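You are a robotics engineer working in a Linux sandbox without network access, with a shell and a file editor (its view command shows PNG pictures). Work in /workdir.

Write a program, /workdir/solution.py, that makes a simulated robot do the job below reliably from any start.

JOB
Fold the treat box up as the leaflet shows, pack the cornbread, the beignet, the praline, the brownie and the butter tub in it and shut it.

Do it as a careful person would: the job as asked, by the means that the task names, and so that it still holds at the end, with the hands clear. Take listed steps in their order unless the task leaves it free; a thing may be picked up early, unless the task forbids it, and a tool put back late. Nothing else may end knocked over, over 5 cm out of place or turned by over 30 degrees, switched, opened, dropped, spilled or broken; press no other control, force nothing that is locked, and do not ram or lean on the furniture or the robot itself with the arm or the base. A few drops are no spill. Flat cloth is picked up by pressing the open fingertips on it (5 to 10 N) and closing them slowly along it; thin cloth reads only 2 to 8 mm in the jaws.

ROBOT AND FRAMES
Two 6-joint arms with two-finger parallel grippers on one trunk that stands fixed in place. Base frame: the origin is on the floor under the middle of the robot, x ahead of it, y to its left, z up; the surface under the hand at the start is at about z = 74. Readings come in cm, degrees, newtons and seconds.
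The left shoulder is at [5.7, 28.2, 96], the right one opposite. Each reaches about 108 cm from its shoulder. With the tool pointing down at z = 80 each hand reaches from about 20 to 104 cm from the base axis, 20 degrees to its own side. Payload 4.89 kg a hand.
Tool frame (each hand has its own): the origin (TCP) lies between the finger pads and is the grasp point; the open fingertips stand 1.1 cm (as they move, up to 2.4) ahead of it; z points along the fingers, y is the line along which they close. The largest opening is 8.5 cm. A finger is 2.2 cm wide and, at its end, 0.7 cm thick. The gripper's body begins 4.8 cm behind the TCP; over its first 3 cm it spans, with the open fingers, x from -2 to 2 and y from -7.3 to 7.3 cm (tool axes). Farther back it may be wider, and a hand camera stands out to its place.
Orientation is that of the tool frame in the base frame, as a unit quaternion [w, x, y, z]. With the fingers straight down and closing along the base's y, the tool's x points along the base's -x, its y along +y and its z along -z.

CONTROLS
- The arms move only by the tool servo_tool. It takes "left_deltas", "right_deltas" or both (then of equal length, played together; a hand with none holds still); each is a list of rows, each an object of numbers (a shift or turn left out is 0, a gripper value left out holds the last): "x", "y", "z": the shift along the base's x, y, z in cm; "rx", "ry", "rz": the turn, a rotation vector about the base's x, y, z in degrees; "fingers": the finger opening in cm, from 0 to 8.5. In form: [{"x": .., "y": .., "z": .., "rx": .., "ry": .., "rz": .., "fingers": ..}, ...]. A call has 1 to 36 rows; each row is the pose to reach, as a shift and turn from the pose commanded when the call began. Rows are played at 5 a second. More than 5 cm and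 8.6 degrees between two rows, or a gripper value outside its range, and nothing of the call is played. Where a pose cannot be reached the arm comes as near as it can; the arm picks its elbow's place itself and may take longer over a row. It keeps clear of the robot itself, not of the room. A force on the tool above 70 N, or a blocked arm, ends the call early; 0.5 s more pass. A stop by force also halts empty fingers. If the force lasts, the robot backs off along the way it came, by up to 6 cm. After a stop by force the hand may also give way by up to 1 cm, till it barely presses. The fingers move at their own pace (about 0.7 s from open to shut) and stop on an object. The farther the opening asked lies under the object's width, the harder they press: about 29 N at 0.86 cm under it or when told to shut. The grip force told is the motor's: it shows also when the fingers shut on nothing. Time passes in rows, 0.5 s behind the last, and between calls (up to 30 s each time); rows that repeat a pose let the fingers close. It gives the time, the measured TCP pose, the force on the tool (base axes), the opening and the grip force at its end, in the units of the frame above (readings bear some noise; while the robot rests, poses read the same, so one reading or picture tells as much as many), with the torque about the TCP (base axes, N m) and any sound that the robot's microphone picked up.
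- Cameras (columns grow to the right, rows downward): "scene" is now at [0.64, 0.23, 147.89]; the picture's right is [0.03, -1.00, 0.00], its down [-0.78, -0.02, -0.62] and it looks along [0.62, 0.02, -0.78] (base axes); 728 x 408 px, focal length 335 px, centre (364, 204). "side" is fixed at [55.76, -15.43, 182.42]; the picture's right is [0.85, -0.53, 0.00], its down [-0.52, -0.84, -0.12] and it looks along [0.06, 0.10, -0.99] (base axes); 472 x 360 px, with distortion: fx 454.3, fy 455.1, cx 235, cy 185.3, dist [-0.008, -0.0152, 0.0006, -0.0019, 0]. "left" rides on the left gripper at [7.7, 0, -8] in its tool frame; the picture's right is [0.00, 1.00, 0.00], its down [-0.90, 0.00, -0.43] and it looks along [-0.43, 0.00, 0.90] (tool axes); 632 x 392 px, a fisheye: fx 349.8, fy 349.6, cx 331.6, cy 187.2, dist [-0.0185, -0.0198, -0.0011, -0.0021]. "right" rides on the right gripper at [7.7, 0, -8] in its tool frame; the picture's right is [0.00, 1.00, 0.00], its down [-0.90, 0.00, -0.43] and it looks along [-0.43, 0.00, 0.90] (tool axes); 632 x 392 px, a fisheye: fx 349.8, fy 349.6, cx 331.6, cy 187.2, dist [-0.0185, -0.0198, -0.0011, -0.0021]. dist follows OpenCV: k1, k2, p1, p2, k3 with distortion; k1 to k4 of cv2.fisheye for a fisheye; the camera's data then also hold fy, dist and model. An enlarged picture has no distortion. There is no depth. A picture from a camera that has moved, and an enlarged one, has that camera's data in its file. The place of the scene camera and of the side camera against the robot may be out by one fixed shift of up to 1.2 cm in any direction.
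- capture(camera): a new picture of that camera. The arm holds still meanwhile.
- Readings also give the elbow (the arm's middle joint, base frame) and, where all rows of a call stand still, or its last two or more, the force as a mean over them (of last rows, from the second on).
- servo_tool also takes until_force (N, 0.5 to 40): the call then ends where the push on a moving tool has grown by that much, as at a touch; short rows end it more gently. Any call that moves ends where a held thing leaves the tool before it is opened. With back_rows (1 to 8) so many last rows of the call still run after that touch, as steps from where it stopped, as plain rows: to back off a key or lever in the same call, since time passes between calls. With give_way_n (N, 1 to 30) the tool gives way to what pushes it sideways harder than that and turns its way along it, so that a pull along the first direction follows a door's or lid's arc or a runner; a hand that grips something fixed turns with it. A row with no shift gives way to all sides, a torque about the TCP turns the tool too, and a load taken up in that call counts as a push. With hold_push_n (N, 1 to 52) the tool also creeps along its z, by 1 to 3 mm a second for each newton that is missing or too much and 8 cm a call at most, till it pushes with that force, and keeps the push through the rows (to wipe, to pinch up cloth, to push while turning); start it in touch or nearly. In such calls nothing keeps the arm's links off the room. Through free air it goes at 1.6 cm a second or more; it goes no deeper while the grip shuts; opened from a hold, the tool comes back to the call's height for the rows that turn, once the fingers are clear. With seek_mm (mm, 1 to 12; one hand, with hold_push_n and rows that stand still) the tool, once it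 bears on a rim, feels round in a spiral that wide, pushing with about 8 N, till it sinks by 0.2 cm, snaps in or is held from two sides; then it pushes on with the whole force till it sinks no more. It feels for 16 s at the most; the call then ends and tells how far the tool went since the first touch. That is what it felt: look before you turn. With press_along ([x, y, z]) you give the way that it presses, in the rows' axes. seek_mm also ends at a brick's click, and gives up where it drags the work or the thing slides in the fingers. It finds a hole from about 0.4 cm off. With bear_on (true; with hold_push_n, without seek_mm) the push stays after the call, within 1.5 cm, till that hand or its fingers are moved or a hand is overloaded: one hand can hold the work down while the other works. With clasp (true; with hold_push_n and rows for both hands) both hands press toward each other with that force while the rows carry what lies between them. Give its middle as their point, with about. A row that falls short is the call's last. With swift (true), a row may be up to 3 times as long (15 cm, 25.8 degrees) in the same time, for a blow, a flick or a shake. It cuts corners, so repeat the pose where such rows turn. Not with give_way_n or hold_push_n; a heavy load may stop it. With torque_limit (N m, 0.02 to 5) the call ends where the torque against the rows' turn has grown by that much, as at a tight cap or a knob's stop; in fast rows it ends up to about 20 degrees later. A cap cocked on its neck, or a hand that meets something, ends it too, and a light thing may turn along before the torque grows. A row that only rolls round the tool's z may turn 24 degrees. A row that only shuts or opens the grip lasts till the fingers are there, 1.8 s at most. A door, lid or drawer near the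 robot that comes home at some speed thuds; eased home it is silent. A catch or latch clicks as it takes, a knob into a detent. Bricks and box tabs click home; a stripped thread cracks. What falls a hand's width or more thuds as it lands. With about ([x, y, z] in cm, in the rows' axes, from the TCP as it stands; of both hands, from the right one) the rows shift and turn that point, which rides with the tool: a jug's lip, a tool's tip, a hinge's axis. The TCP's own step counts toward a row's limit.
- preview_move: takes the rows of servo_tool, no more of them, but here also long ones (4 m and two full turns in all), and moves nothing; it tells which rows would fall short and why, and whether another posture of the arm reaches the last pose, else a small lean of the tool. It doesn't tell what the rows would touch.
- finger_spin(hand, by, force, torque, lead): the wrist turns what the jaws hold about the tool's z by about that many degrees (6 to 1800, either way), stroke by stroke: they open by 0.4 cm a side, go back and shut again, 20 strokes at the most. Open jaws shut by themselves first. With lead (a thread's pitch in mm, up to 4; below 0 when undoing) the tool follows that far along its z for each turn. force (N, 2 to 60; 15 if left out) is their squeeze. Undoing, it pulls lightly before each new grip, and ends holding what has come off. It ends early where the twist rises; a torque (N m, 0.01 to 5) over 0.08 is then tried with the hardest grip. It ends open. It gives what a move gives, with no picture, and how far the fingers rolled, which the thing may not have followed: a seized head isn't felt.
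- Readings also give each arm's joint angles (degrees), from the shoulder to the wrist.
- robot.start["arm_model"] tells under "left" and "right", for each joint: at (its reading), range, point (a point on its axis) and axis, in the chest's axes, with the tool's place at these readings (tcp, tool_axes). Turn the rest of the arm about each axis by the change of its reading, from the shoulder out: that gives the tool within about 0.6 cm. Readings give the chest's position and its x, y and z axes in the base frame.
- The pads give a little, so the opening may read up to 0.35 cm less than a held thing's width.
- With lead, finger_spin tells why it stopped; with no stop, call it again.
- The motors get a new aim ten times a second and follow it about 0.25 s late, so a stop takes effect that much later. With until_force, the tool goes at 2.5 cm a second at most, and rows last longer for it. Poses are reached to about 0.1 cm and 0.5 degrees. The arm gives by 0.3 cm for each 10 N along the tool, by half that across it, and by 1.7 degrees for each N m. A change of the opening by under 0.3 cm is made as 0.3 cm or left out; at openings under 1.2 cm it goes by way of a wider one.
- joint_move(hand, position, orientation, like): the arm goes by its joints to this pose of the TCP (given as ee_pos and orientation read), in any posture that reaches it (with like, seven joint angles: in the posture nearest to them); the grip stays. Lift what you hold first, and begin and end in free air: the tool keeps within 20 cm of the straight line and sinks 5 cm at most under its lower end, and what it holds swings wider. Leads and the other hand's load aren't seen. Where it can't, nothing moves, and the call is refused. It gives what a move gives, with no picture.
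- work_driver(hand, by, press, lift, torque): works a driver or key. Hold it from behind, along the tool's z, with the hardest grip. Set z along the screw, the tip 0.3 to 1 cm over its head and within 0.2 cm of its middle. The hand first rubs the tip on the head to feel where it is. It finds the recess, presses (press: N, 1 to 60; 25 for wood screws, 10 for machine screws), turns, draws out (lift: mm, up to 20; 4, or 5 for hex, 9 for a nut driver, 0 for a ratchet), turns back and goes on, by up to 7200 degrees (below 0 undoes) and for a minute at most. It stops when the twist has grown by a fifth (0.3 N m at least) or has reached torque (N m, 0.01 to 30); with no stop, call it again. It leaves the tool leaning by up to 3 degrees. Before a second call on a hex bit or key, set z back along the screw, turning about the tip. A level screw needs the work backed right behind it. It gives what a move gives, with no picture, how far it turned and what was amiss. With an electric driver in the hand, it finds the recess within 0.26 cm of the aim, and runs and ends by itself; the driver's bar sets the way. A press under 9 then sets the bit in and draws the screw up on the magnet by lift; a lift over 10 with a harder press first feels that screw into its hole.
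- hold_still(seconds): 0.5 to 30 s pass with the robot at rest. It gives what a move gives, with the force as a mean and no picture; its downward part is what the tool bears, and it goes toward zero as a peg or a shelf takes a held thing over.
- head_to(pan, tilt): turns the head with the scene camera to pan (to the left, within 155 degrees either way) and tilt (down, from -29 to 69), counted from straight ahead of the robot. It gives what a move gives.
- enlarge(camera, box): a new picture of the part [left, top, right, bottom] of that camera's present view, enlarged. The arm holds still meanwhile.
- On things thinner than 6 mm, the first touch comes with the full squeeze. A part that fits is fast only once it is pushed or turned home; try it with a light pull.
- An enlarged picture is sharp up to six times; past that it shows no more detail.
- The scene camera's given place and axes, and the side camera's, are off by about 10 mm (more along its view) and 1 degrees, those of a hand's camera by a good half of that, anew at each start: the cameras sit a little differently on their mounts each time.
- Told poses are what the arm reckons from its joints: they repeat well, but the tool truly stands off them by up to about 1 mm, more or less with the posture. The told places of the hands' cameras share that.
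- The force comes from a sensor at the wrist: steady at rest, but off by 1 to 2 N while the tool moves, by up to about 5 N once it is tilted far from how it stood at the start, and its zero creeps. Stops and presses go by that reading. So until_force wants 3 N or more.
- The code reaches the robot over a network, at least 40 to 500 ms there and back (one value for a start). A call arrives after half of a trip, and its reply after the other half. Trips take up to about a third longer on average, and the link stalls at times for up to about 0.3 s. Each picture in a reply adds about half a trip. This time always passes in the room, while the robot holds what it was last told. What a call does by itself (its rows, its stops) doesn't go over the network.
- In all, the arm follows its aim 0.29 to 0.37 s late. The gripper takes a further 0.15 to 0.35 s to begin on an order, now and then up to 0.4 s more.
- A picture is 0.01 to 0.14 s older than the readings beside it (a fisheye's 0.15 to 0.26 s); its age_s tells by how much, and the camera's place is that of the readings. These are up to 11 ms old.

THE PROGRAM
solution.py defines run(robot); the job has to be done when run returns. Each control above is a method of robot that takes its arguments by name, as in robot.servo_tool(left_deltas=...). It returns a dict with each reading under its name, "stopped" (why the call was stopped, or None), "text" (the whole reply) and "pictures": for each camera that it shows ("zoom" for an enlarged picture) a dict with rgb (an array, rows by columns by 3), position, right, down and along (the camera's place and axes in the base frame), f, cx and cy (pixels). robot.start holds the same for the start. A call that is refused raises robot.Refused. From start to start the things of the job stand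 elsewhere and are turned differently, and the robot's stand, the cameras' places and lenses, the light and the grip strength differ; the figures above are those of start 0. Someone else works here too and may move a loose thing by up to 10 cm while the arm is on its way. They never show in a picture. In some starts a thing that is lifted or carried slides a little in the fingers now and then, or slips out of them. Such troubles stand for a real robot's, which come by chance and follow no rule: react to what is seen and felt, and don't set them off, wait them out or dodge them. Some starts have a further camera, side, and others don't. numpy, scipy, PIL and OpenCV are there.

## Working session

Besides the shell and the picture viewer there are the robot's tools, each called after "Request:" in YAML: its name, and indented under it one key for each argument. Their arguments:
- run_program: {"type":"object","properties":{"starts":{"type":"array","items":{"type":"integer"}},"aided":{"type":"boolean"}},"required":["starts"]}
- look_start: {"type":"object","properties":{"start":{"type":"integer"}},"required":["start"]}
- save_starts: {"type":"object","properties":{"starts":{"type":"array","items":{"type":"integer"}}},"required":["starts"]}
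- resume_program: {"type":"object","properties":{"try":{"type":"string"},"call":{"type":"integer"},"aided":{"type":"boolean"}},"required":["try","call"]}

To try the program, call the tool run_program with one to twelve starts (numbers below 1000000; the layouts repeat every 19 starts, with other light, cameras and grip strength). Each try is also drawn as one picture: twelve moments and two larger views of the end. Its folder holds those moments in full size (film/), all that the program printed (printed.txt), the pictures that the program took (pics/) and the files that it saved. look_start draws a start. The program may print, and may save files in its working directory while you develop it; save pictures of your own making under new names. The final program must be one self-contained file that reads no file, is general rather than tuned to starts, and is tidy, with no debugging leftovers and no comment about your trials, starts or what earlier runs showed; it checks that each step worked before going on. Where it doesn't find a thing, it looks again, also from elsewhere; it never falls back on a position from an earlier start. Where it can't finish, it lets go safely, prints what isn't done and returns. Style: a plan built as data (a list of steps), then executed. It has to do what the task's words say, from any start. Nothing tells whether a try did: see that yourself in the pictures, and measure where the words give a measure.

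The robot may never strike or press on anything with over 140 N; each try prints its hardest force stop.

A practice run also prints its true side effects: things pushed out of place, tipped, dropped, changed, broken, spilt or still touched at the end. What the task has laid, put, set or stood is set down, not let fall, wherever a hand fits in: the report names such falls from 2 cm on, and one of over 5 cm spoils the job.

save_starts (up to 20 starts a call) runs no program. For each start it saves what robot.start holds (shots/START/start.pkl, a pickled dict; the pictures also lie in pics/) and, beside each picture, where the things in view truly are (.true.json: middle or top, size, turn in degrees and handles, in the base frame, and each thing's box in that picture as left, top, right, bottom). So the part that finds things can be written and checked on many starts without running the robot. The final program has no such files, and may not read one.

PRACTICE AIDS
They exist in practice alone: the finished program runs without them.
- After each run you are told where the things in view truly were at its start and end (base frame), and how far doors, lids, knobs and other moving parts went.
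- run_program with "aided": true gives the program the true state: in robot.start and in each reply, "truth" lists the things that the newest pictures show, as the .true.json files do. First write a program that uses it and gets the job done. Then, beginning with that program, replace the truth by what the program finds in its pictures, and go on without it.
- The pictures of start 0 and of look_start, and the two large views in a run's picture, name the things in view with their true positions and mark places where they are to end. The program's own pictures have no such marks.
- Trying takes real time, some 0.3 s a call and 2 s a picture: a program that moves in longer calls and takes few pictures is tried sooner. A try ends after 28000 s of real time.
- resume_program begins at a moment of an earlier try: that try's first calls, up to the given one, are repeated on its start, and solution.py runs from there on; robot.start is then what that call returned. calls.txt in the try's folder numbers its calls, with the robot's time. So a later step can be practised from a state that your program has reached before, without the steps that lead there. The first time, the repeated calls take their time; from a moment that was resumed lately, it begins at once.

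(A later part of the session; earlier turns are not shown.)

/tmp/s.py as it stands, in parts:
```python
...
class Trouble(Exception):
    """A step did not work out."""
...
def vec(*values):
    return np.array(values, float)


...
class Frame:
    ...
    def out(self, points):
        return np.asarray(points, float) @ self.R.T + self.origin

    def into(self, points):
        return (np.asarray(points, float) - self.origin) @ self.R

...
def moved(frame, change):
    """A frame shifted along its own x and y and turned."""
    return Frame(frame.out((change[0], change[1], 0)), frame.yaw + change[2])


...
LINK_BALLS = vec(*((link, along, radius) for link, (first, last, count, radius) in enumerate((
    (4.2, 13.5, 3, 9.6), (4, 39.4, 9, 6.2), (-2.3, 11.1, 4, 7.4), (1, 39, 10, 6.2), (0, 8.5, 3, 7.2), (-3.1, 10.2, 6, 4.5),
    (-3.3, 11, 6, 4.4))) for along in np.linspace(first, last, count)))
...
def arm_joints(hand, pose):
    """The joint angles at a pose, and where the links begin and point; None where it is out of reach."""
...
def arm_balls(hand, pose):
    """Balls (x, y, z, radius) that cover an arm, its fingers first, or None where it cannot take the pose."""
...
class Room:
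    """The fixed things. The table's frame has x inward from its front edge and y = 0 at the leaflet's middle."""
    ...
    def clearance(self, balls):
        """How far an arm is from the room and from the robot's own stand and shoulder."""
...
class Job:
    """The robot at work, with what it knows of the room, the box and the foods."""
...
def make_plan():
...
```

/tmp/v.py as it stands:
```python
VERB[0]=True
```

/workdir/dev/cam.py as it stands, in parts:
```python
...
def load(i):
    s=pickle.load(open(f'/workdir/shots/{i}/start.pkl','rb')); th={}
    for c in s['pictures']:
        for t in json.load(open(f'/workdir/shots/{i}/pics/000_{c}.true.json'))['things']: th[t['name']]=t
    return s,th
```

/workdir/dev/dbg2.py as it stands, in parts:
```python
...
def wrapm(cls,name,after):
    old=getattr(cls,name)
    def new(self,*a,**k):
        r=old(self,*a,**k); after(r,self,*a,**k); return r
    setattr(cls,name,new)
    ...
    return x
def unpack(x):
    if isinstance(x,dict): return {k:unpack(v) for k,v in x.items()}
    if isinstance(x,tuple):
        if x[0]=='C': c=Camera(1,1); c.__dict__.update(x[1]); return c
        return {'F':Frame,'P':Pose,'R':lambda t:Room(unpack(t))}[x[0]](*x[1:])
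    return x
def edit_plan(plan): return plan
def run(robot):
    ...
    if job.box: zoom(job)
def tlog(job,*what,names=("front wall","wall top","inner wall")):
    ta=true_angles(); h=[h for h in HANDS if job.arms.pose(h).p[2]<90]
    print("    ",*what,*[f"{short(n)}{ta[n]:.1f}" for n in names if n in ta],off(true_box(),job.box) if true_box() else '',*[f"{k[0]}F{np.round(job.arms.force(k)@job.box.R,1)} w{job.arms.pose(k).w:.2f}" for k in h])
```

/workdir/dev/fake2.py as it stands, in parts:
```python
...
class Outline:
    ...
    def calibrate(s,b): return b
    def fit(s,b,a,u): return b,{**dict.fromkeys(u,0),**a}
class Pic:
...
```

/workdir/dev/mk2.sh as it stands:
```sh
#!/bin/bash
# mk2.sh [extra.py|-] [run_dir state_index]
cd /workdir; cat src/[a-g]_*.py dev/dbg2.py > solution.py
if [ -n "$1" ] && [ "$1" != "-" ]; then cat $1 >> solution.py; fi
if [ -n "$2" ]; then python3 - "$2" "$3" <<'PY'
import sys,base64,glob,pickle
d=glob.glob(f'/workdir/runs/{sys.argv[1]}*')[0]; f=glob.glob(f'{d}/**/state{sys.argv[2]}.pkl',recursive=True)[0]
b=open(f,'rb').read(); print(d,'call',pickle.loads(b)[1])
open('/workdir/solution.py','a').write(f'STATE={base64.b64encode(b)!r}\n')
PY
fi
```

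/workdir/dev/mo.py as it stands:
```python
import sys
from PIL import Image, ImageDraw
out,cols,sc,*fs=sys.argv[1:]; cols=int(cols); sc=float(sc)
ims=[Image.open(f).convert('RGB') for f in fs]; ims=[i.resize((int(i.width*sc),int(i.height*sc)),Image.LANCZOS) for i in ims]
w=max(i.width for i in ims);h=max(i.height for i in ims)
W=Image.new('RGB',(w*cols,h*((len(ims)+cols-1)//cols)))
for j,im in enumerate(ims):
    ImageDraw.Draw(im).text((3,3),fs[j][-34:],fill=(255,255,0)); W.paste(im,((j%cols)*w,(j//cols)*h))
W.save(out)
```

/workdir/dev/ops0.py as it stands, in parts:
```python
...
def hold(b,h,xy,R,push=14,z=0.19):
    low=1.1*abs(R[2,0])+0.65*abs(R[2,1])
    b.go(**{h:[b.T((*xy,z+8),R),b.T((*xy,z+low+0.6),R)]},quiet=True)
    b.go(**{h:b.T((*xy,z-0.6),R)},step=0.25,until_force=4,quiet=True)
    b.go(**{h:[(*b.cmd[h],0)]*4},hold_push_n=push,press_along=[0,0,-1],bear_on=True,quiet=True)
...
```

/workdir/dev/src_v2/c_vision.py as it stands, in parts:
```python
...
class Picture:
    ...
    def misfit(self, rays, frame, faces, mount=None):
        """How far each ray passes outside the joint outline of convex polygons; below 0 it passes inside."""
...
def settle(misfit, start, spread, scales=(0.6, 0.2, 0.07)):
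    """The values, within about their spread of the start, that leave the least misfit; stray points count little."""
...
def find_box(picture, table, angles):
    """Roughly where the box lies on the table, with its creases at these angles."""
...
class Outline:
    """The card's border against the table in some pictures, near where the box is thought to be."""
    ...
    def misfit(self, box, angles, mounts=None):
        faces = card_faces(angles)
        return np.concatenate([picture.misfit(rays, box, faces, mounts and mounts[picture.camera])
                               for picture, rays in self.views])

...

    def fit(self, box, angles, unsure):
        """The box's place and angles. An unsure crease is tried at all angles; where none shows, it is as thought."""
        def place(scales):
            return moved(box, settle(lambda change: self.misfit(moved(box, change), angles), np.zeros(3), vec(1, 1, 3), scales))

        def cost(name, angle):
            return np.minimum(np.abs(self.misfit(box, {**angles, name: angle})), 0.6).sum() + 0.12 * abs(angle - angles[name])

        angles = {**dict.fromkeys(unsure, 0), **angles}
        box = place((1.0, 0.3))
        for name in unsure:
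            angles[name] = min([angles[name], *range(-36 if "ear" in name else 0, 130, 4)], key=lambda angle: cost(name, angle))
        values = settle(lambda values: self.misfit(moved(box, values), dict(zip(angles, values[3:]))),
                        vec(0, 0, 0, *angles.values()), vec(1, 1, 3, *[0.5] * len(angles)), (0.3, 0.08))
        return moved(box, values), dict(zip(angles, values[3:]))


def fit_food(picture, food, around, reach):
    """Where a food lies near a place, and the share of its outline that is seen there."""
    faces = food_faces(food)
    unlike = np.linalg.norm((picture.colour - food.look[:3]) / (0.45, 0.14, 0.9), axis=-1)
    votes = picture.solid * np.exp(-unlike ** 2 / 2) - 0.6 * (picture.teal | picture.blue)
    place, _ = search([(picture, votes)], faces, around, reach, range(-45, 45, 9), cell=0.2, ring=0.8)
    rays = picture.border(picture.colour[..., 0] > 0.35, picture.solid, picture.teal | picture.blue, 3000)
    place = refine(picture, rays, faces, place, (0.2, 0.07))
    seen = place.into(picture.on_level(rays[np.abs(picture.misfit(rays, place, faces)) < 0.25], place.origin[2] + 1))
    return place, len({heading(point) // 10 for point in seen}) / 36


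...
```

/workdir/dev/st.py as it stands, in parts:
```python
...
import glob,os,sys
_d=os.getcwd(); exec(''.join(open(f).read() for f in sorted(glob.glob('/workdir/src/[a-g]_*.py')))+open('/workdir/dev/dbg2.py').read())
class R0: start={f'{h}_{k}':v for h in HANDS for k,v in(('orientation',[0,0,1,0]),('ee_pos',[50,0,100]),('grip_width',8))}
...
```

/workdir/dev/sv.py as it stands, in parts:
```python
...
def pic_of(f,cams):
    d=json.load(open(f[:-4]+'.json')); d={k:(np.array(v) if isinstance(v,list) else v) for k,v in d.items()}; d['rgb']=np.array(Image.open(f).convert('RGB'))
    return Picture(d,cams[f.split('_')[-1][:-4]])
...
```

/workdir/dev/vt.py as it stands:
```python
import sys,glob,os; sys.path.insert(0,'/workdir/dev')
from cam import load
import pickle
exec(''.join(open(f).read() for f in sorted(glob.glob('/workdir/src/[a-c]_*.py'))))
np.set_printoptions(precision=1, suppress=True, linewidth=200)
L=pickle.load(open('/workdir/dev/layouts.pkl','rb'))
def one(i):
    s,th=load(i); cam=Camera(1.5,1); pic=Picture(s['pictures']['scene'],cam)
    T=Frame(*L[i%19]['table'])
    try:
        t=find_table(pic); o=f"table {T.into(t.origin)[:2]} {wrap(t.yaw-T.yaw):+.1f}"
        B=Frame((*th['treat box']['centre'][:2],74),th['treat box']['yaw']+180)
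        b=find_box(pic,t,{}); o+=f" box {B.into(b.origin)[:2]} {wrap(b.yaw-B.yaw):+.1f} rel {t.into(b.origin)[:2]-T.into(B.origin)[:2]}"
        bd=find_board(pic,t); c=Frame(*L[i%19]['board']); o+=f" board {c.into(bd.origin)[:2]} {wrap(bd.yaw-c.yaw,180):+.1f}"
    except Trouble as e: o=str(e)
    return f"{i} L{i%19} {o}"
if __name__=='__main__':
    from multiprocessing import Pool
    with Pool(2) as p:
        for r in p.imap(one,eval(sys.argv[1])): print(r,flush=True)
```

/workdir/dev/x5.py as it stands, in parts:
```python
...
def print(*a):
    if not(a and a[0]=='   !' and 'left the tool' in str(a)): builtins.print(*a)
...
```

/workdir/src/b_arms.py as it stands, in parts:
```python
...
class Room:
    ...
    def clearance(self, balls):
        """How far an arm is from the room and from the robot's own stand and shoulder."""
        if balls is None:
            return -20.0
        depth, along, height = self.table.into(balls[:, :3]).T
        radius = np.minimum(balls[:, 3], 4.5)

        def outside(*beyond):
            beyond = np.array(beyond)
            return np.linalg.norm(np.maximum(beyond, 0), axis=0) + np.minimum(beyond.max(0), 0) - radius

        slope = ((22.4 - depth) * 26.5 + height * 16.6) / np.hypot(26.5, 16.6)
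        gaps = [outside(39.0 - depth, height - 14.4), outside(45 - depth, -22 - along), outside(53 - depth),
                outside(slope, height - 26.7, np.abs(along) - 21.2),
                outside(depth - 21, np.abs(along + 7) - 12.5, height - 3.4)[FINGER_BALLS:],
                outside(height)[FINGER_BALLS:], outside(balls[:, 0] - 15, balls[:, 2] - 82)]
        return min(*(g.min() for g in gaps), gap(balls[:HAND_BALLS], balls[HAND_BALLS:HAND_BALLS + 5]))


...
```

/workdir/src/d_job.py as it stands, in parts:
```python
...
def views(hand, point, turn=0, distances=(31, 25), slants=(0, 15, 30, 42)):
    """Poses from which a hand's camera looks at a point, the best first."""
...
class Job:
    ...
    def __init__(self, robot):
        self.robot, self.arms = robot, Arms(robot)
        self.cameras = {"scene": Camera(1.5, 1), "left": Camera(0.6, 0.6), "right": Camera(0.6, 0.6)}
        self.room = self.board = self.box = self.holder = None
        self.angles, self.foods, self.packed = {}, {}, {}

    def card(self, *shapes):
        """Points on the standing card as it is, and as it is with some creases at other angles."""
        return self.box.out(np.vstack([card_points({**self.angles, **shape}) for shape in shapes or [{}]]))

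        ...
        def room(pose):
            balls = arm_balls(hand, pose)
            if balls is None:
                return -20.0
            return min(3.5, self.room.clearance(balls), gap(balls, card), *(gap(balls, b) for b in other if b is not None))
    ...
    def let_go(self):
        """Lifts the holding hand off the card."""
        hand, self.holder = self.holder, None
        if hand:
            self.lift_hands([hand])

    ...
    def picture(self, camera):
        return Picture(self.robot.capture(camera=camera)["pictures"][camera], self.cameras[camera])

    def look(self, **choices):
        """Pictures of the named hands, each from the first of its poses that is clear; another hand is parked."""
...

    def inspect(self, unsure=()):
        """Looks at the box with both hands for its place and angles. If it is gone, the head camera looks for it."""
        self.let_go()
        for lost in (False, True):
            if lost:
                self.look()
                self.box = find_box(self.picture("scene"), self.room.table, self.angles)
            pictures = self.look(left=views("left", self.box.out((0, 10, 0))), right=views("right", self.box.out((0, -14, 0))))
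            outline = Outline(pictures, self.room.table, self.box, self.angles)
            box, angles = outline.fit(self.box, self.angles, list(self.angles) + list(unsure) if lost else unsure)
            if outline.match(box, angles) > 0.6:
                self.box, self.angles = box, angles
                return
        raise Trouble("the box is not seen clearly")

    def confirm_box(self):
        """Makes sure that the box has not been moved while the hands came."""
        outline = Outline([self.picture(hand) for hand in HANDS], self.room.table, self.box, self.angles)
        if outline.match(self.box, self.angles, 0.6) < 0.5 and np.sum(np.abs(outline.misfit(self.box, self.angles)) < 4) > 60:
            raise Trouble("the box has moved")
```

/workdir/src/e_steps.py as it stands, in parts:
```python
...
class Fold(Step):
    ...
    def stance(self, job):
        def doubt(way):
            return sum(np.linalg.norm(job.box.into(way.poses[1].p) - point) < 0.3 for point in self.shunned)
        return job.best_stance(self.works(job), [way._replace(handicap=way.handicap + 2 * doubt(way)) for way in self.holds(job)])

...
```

```bash
cd /workdir; python3 - <<'EOF'
s=open('src/c_vision.py').read()
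a=s.index('    def fit(self, box, angles, unsure):'); b=s.index('def fit_food(')
s=s[:a]+'''    def scan(self, box, thought, unsure):
        """The angles with each unsure crease tried all the way round; where it does not show, it is as thought."""
        def cost(name, angle):
            return np.minimum(np.abs(self.misfit(box, {**angles, name: angle})), 0.6).sum() + 0.12 * abs(angle - thought[name])

        angles = dict(thought)
        for name in unsure:
            angles[name] = min([thought[name], *range(-36 if "ear" in name else 0, 130, 4)], key=lambda angle: cost(name, angle))
        return angles

    def fit(self, box, thought, unsure):
        """The box's place and angles."""
        thought = {**dict.fromkeys(unsure, 0), **thought}
        angles = self.scan(box, thought, unsure)
        box = moved(box, settle(lambda change: self.misfit(moved(box, change), angles), np.zeros(3), vec(1, 1, 3), (1.0, 0.3)))
        angles = self.scan(box, thought, unsure)
        values = settle(lambda values: self.misfit(moved(box, values), dict(zip(angles, values[3:]))),
                        vec(0, 0, 0, *angles.values()), vec(1, 1, 3, *[0.5] * len(angles)), (0.3, 0.08))
        return moved(box, values), dict(zip(angles, values[3:]))


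'''+s[b:]
open('src/c_vision.py','w').write(s)
s=open('src/d_job.py').read()
a=s.index('    def inspect(self'); b=s.index('    def confirm_box(')
s=s[:a]+'''    def inspect(self, unsure=()):
        """Looks at the box with both hands for its place and angles. If it is gone, the head camera looks for it."""
        self.let_go()
        fits, near = [], self.box
        for lost in (False, True):
            if lost:
                self.look()
                near, unsure = find_box(self.picture("scene"), self.room.table, self.angles), [*self.angles, *unsure]
                self.box = near
            pictures = self.look(left=views("left", near.out((0, 10, 0))), right=views("right", near.out((0, -14, 0))))
            for thought in (self.angles, self.angles_seen):
                outline = Outline(pictures, self.room.table, near, thought)
                box, angles = outline.fit(near, thought, unsure)
                fits.append((outline.match(box, angles), box, angles))
                match, box, angles = max(fits, key=lambda fit: fit[0])
                if match > (0.7 if lost else 0.85):
                    self.box, self.angles, self.angles_seen = box, angles, dict(angles)
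                    return
        raise Trouble("the box is not seen clearly")

'''+s[b:]
s=s.replace('self.angles, self.foods, self.packed = {}, {}, {}','self.angles, self.angles_seen, self.foods, self.packed = {}, {}, {}, {}')
s=s.replace('''        fits, near = [], self.box
''','''        fits = []
''').replace('''                near, unsure = find_box(self.picture("scene"), self.room.table, self.angles), [*self.angles, *unsure]
                self.box = near
''','''                self.box, unsure = find_box(self.picture("scene"), self.room.table, self.angles), [*self.angles, *unsure]
''').replace('near.out(','self.box.out(').replace('self.room.table, near, thought','self.room.table, self.box, thought').replace('outline.fit(near,','outline.fit(self.box,')
open('src/d_job.py','w').write(s)
EOF
cat dev/sv.py | head -30; ls runs/067_start48/pics | sed -n '75,100p' | tr '\n' ' '; sed -n 214,222p runs/067_start48/calls.txt
```

```text
exec(open('/workdir/dev/vt.py').read().split("def one")[0])
import json
from PIL import Image
def pic_of(f,cams):
    d=json.load(open(f[:-4]+'.json')); d={k:(np.array(v) if isinstance(v,list) else v) for k,v in d.items()}; d['rgb']=np.array(Image.open(f).convert('RGB'))
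    return Picture(d,cams[f.split('_')[-1][:-4]])
def survey_pics(run):
    cams={"scene": Camera(1.5, 1), "left": Camera(0.6, 0.6), "right": Camera(0.6, 0.6)}
    fs=[f for f in sorted(glob.glob(run+'/pics/*.png')) if '/000_' not in f][:9]
    return [pic_of(f,cams) for f in fs],int(run.split('start')[1])
RUNS=sorted(glob.glob('/workdir/runs/055_*')+glob.glob('/workdir/runs/059_*'))
171_left.json 171_left.png 172_right.json 172_right.png 184_left.json 184_left.png 185_right.json 185_right.png 191_left.json 191_left.png 192_right.json 192_right.png 205_left.json 205_left.png 206_right.json 206_right.png 211_left.json 211_left.png 212_right.json 212_right.png 225_left.json 225_left.png 226_right.json 226_right.png 231_left.json 231_left.png 214 444.7 s servo_tool
215 445.7 s hold_still
216 445.8 s capture
217 449.8 s servo_tool
218 450.8 s hold_still
219 450.9 s capture
220 450.9 s capture
221 457.5 s servo_tool
222 460.8 s servo_tool
```

```bash
cd /workdir; ls runs/067_start48/pics/*.png | sed 's/.*\///' | sed -n '50,70p' | tr '\n' ' '; cat runs/067_start48/pics/225_left.json | head -c 300; grep -n capture runs/067_start48/calls.txt | awk '$1>186 && $1<225' | tr '\n' ' '
```

```text
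231_left.png 232_right.png 252_left.png 253_right.png 256_scene.png 259_left.png 260_right.png 265_left.png 266_right.png 285_left.png 286_right.png 291_left.png 292_right.png 310_left.png 311_right.png 317_left.png 318_right.png 336_left.png 337_right.png 342_left.png 343_right.png {"position": [38.71, -17.85, 104.92], "right": [0.8785, 0.4777, -0.0019], "down": [0.4695, -0.8626, 0.1883], "along": [0.0883, -0.1663, -0.9822], "f": 349.8, "cx": 331.6, "cy": 187.2, "fy": 349.6, "dist": [-0.0185, -0.0198, -0.0011, -0.0021], "model": "fisheye", "age_s": 0.17}1:1 0.1 s capture 19:19 27.9 s capture 187:187 395.4 s capture 188:188 395.4 s capture 193:193 407.6 s capture 194:194 407.6 s capture 212:212 440.2 s capture 213:213 440.2 s capture 216:216 445.8 s capture 219:219 450.9 s capture 220:220 450.9 s capture 
```

```bash
cd /workdir; cat > /tmp/t.py <<'EOF'
exec(open('/workdir/dev/sv.py').read())
exec(open('/workdir/dev/dbg2.py').read().split('def unpack')[1].split('def edit_plan')[0].join(['def unpack','']).replace("'P':Pose,","'P':lambda *a:a,").replace("Room(unpack(t))","unpack(t)"))
import time
d=unpack(pickle.load(open('/workdir/runs/067_start48/state8.pkl','rb'))[2])
for fs in (('252_left','253_right'),('259_left','260_right')):
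    P=[pic_of(f'/workdir/runs/067_start48/pics/{f}.png',d['cameras']) for f in fs]
    due={**d['angles'],"front wall": 48, "wall top": 14, "inner wall": 12}
    for th in (due,d['angles']):
        t=time.time(); o=Outline(P,d['room'],d['box'],th); b,a=o.fit(d['box'],th,["front wall","wall top","inner wall"])
        print(d['box'].into(b.origin),round(o.match(b,a),2),{k[:9]:round(v) for k,v in a.items()},round(time.time()-t,1))
EOF
OMP_NUM_THREADS=1 python3 /tmp/t.py
```

```text
[ 0.  -0.1  0. ] 1.0 {'front wal': 3, 'wall top': 0, 'inner wal': 5, 'far front': 88, 'far side': 91, 'near fron': 88, 'near side': 91, 'far back ': 88, 'near back': 88} 0.7
[ 0.  -0.1  0. ] 1.0 {'front wal': 3, 'wall top': 4, 'inner wal': 0, 'far front': 88, 'far side': 91, 'near fron': 88, 'near side': 91, 'far back ': 88, 'near back': 88} 0.7
[ 0.  -0.1  0. ] 1.0 {'front wal': 4, 'wall top': 0, 'inner wal': 3, 'far front': 88, 'far side': 91, 'near fron': 88, 'near side': 91, 'far back ': 88, 'near back': 88} 0.8
[ 0.  -0.1  0. ] 1.0 {'front wal': 3, 'wall top': 4, 'inner wal': 0, 'far front': 88, 'far side': 91, 'near fron': 88, 'near side': 91, 'far back ': 88, 'near back': 88} 0.7
```

```bash
cd /workdir; grep -B3 -A3 leant runs/067_start38/printed.txt; grep -A2 "^6 " /tmp/dry0.txt; grep "goal" runs/067_start38/printed.txt; ls runs/067_start38/film; python3 dev/mo.py /tmp/m.png 2 1.0 runs/067_start38/pics/000_scene.png runs/067_start38/film/0[45]*.png
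```

```text
5 fold in the far back ear #142 t319
   saw [-0.13  0.09]+0.2 m1.00/762 fs91/92 fbe88/91
6 fold in the near front ear #160 t362
   ! 162 ['the left forearm leant on something, up to 5 N']
   ! 163 ['the left forearm leant on something, up to 6 N']
   saw [-0.04  0.05]+0.1 m1.00/880 ns92/92 nfe88/91
7 fold in the far front ear #178 t405
   saw [-0.06  0.06]+0.1 m1.00/766 fs91/92 ffe88/89
6 fold in the near front ear #79 t223
   stance 2.0 right cam-80 lean0@-180 hold [ 4. 16.] cam90 lean25@90
   saw ? m1.00/999 ns90 nfe88
   goal [ 15.5  -42.92] 0
   off goal [-0.01 -0.34]-7.4
   goal [ 12.5  -35.59] -40
00_0s.png
01_30s.png
02_92s.png
03_139s.png
04_198s.png
05_281s.png
06_440s.png
07_608s.png
08_749s.png
09_875s.png
10_1084s.png
11_1153s.png
```

View /tmp/m.png

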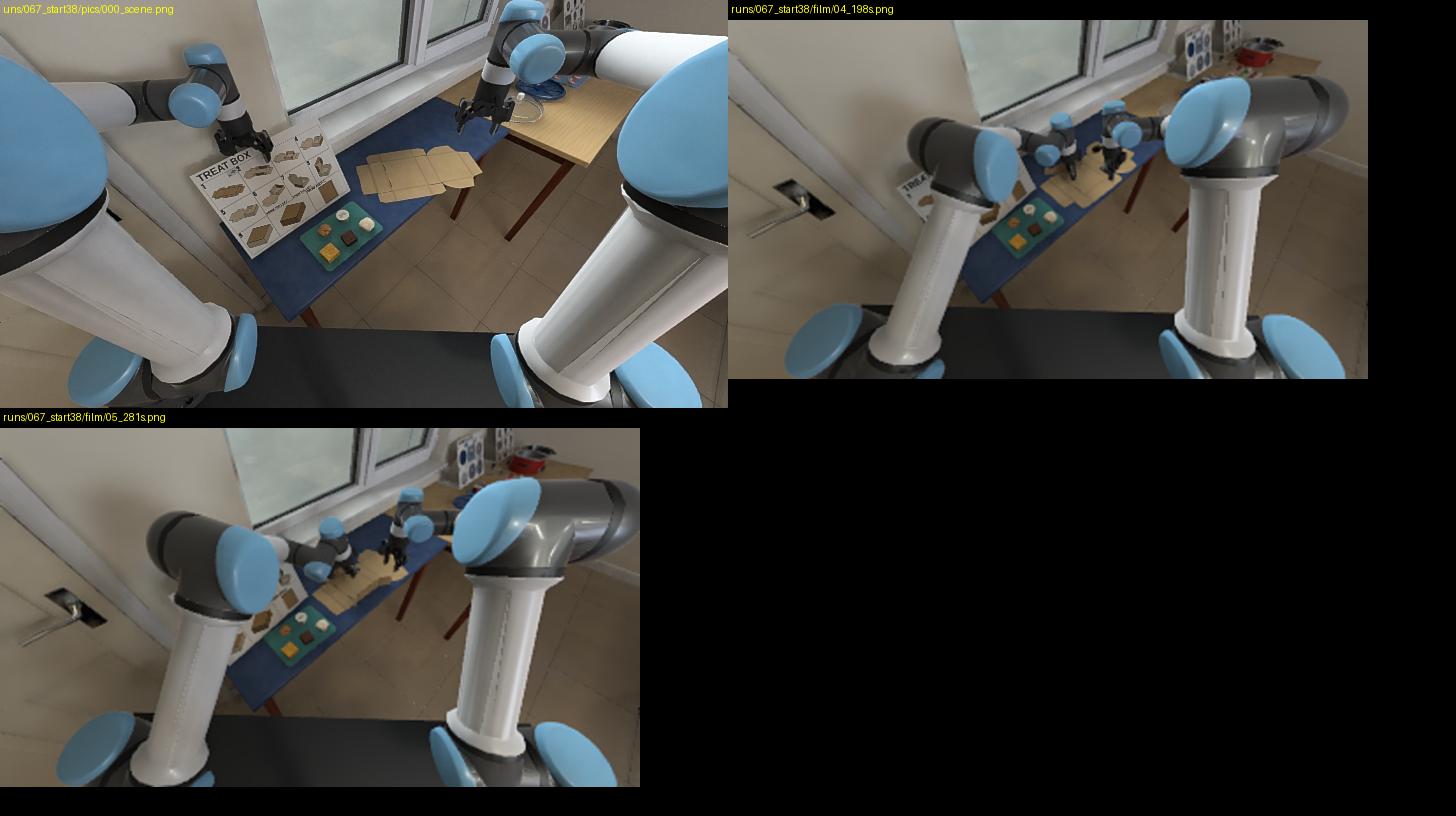

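```bash
cd /workdir; cat > /tmp/t.py <<'EOF'
import glob,pickle
exec(''.join(open(f).read() for f in sorted(glob.glob('/workdir/dev/src_v2/[a-g]_*.py'))))
exec('def unpack'+open('/workdir/dev/dbg2.py').read().split('def unpack')[1].split('def edit_plan')[0])
np.set_printoptions(precision=1,suppress=True,linewidth=220)
d=unpack(pickle.load(open('/workdir/runs/067_start38/state6.pkl','rb'))[2])
job=Job.__new__(Job); job.__dict__.update(d); T=job.room.table
L=pickle.load(open('/workdir/dev/layouts.pkl','rb')); print(T.origin,T.yaw,L[0]['table'])
st=make_plan()[6].stance(job); print(st.room,st.hand)
for P in st.hold.poses:
    b=arm_balls('left',P); print(job.box.into(P.p),arm_joints('left',P)[0])
    c=np.array([job.room.clearance(np.vstack([b[:19],x[None]])[[*range(19),19]]) for x in b[19:]])
    for k,x in enumerate(b[14:]):
        if LINK_BALLS[k,0] in(2,3,4) and P is st.hold.poses[1]:
            de,al,h=T.into(x[:3]); print(LINK_BALLS[k],T.into(x[:3]),'leaflet',round(((22.4-de)*26.5+h*16.6)/31.27,1),'top',round(np.hypot(39-de,h-26.7),1),'wall',round(45-de,1))
EOF
python3 /tmp/t.py; grep -h "box leaflet" -r start0/pics/*.json | head -2; python3 - <<'EOF'
import json,glob
f=glob.glob('/workdir/shots/0/**/*scene.true.json',recursive=True)[0]
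for t in json.load(open(f)) if isinstance(json.load(open(f)),list) else json.load(open(f))['things']:
    if 'leaflet' in t['name']: print(t)
EOF
```

```text
[33.2  7.8 74. ] 45.0 (array([35.3,  6.3, 74. ]), 45)
1.3433725467376911 right
[ 4.  17.   9.9] [ 17.9  34.7 102.8 159.7  78.2 -26.6]
[ 4.  17.   2.9] [ 17.9  42.3 103.4 167.9  78.2 -26.6]
[ 2.  -2.3  7.4] [ 3.6 10.6 53.4] leaflet 44.3 top 44.3 wall 41.4
[2.  2.2 7.4] [ 7.6 12.6 53.4] leaflet 40.9 top 41.2 wall 37.4
[2.  6.6 7.4] [11.6 14.6 53.4] leaflet 37.5 top 38.3 wall 33.4
[ 2.  11.1  7.4] [15.6 16.7 53.4] leaflet 34.1 top 35.5 wall 29.4
[3.  1.  6.2] [19.  17.8 52.6] leaflet 30.8 top 32.7 wall 26.0
[3.  5.2 6.2] [20.1 15.7 49.1] leaflet 28.0 top 29.3 wall 24.9
[3.  9.4 6.2] [21.2 13.6 45.6] leaflet 25.2 top 26.0 wall 23.8
[ 3.  13.7  6.2] [22.3 11.4 42.1] leaflet 22.5 top 22.7 wall 22.7
[ 3.  17.9  6.2] [23.4  9.3 38.6] leaflet 19.7 top 19.7 wall 21.6
[ 3.  22.1  6.2] [24.4  7.2 35.1] leaflet 16.9 top 16.8 wall 20.6
[ 3.  26.3  6.2] [25.5  5.1 31.6] leaflet 14.2 top 14.4 wall 19.5
[ 3.  30.6  6.2] [26.6  3.  28.2] leaflet 11.4 top 12.5 wall 18.4
[ 3.  34.8  6.2] [27.7  0.9 24.7] leaflet 8.6 top 11.5 wall 17.3
[ 3.  39.   6.2] [28.8 -1.3 21.2] leaflet 5.8 top 11.6 wall 16.2
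[4.  0.  7.2] [27.4 -2.1 21. ] leaflet 6.9 top 12.9 wall 17.6
[4.  4.2 7.2] [23.6 -4.  21. ] leaflet 10.1 top 16.4 wall 21.4
[4.  8.5 7.2] [19.8 -6.  21. ] leaflet 13.3 top 20.0 wall 25.2
{'name': 'box leaflet', 'centre': [58.8, 30.4, 87.3], 'size': [42.0, 19.3, 26.5], 'yaw': -45.0, 'tilt': 0, 'foot_top_z': [74.0, 100.5], 'box': [134, 70, 345, 260]}
```

```bash
cd /workdir; sed -i 's/radius = np.minimum(balls\[:, 3\], 4.5)/radius = np.minimum(balls[:, 3], 6.5)/' src/b_arms.py; sed -i 's/^EdgeLift.bear_on_edge=.*/EdgeLift.bear_on_edge=lambda s,*a:s.length-0.3\nJob.hold_down=(lambda f:lambda *a:(f(*a),0)[1])(Job.hold_down)/; s/def fit(s,b,a,u)/def fit(s,b,a,u)/' dev/fake2.py
cat >> dev/dbg2.py <<'EOF'
wrapm(Job,'hold_down',lambda r,job,hand,pose,force=20:r and r>0.2 and print(f"   held {r:.2f} high"))
wrapm(EdgeLift,'pry',lambda r,s,arms,hand,at,h,idle,force:r or print(f"   pry {force} slipped"))
EOF
dev/mk2.sh /tmp/v.py; time OMP_NUM_THREADS=1 python3 dev/fake2.py "[0,5,6,7,8,9,14,17]" 2>&1 | sed 's/[0-9]*:hover[^|]*|//g; s/1:held[^|]*|//g' | cut -c1-700
```

```text
L0 cpu46 calls373 1:goal [ 11. -41.27] 0 | 11:goal [ 12.5 -33.85] -40 | 12:stance 0.7 right cam180 lean13@-180 hold [ -2. -17.] cam90 lean25@90 | 15:stance 0.2 right cam180 lean26@-90 hold [-0. 8.] cam90 lean25@90 | 15:goal [ 17. -31.44] -10 |  22:ALL DONE t895
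L5 cpu11 calls366 1:goal [ 17. -41.87] 0 | 11:goal [ 17. -30.66] 0 |  22:ALL DONE t859
L6 cpu34 calls366 1:goal [ 17. -41.27] 0 | 11:goal [ 20. -31.44] -10 |  22:ALL DONE t872
L7 cpu36 calls366 1:goal [ 17. -41.27] 0 | 11:goal [ 20. -31.44] -10 | 12:stance 0.9 right cam-180 lean13@-180 hold [ -2. -17.] cam90 lean25@90 | 13:stance 0.9 left cam180 lean13@-0 hold [ 2. -17.] cam180 lean25@-0 |  22:ALL DONE t866
L8 cpu34 calls366 1:goal [ 17. -41.27] 0 | 11:goal [ 20. -30.05] 0 | 12:stance 0.9 right cam180 lean13@-180 hold [ -2. -17.] cam90 lean25@90 |  22:ALL DONE t864
L9 cpu14 calls368 1:goal [ 17. -41.27] 0 | 11:goal [ 17. -30.05] 0 |  22:ALL DONE t894
L14 cpu14 calls368 1:goal [ 17. -42.9] 0 | 11:goal [ 17. -31.68] 0 |  22:ALL DONE t883
L17 cpu14 calls368 1:goal [ 17. -41.27] 0 | 11:goal [ 17. -30.05] 0 |  22:ALL DONE t882
real	1m48.221s
user	3m16.640s
sys	0m0.227s
```

```bash
cd /workdir; dev/mk2.sh -
```

```text
(no output)
```

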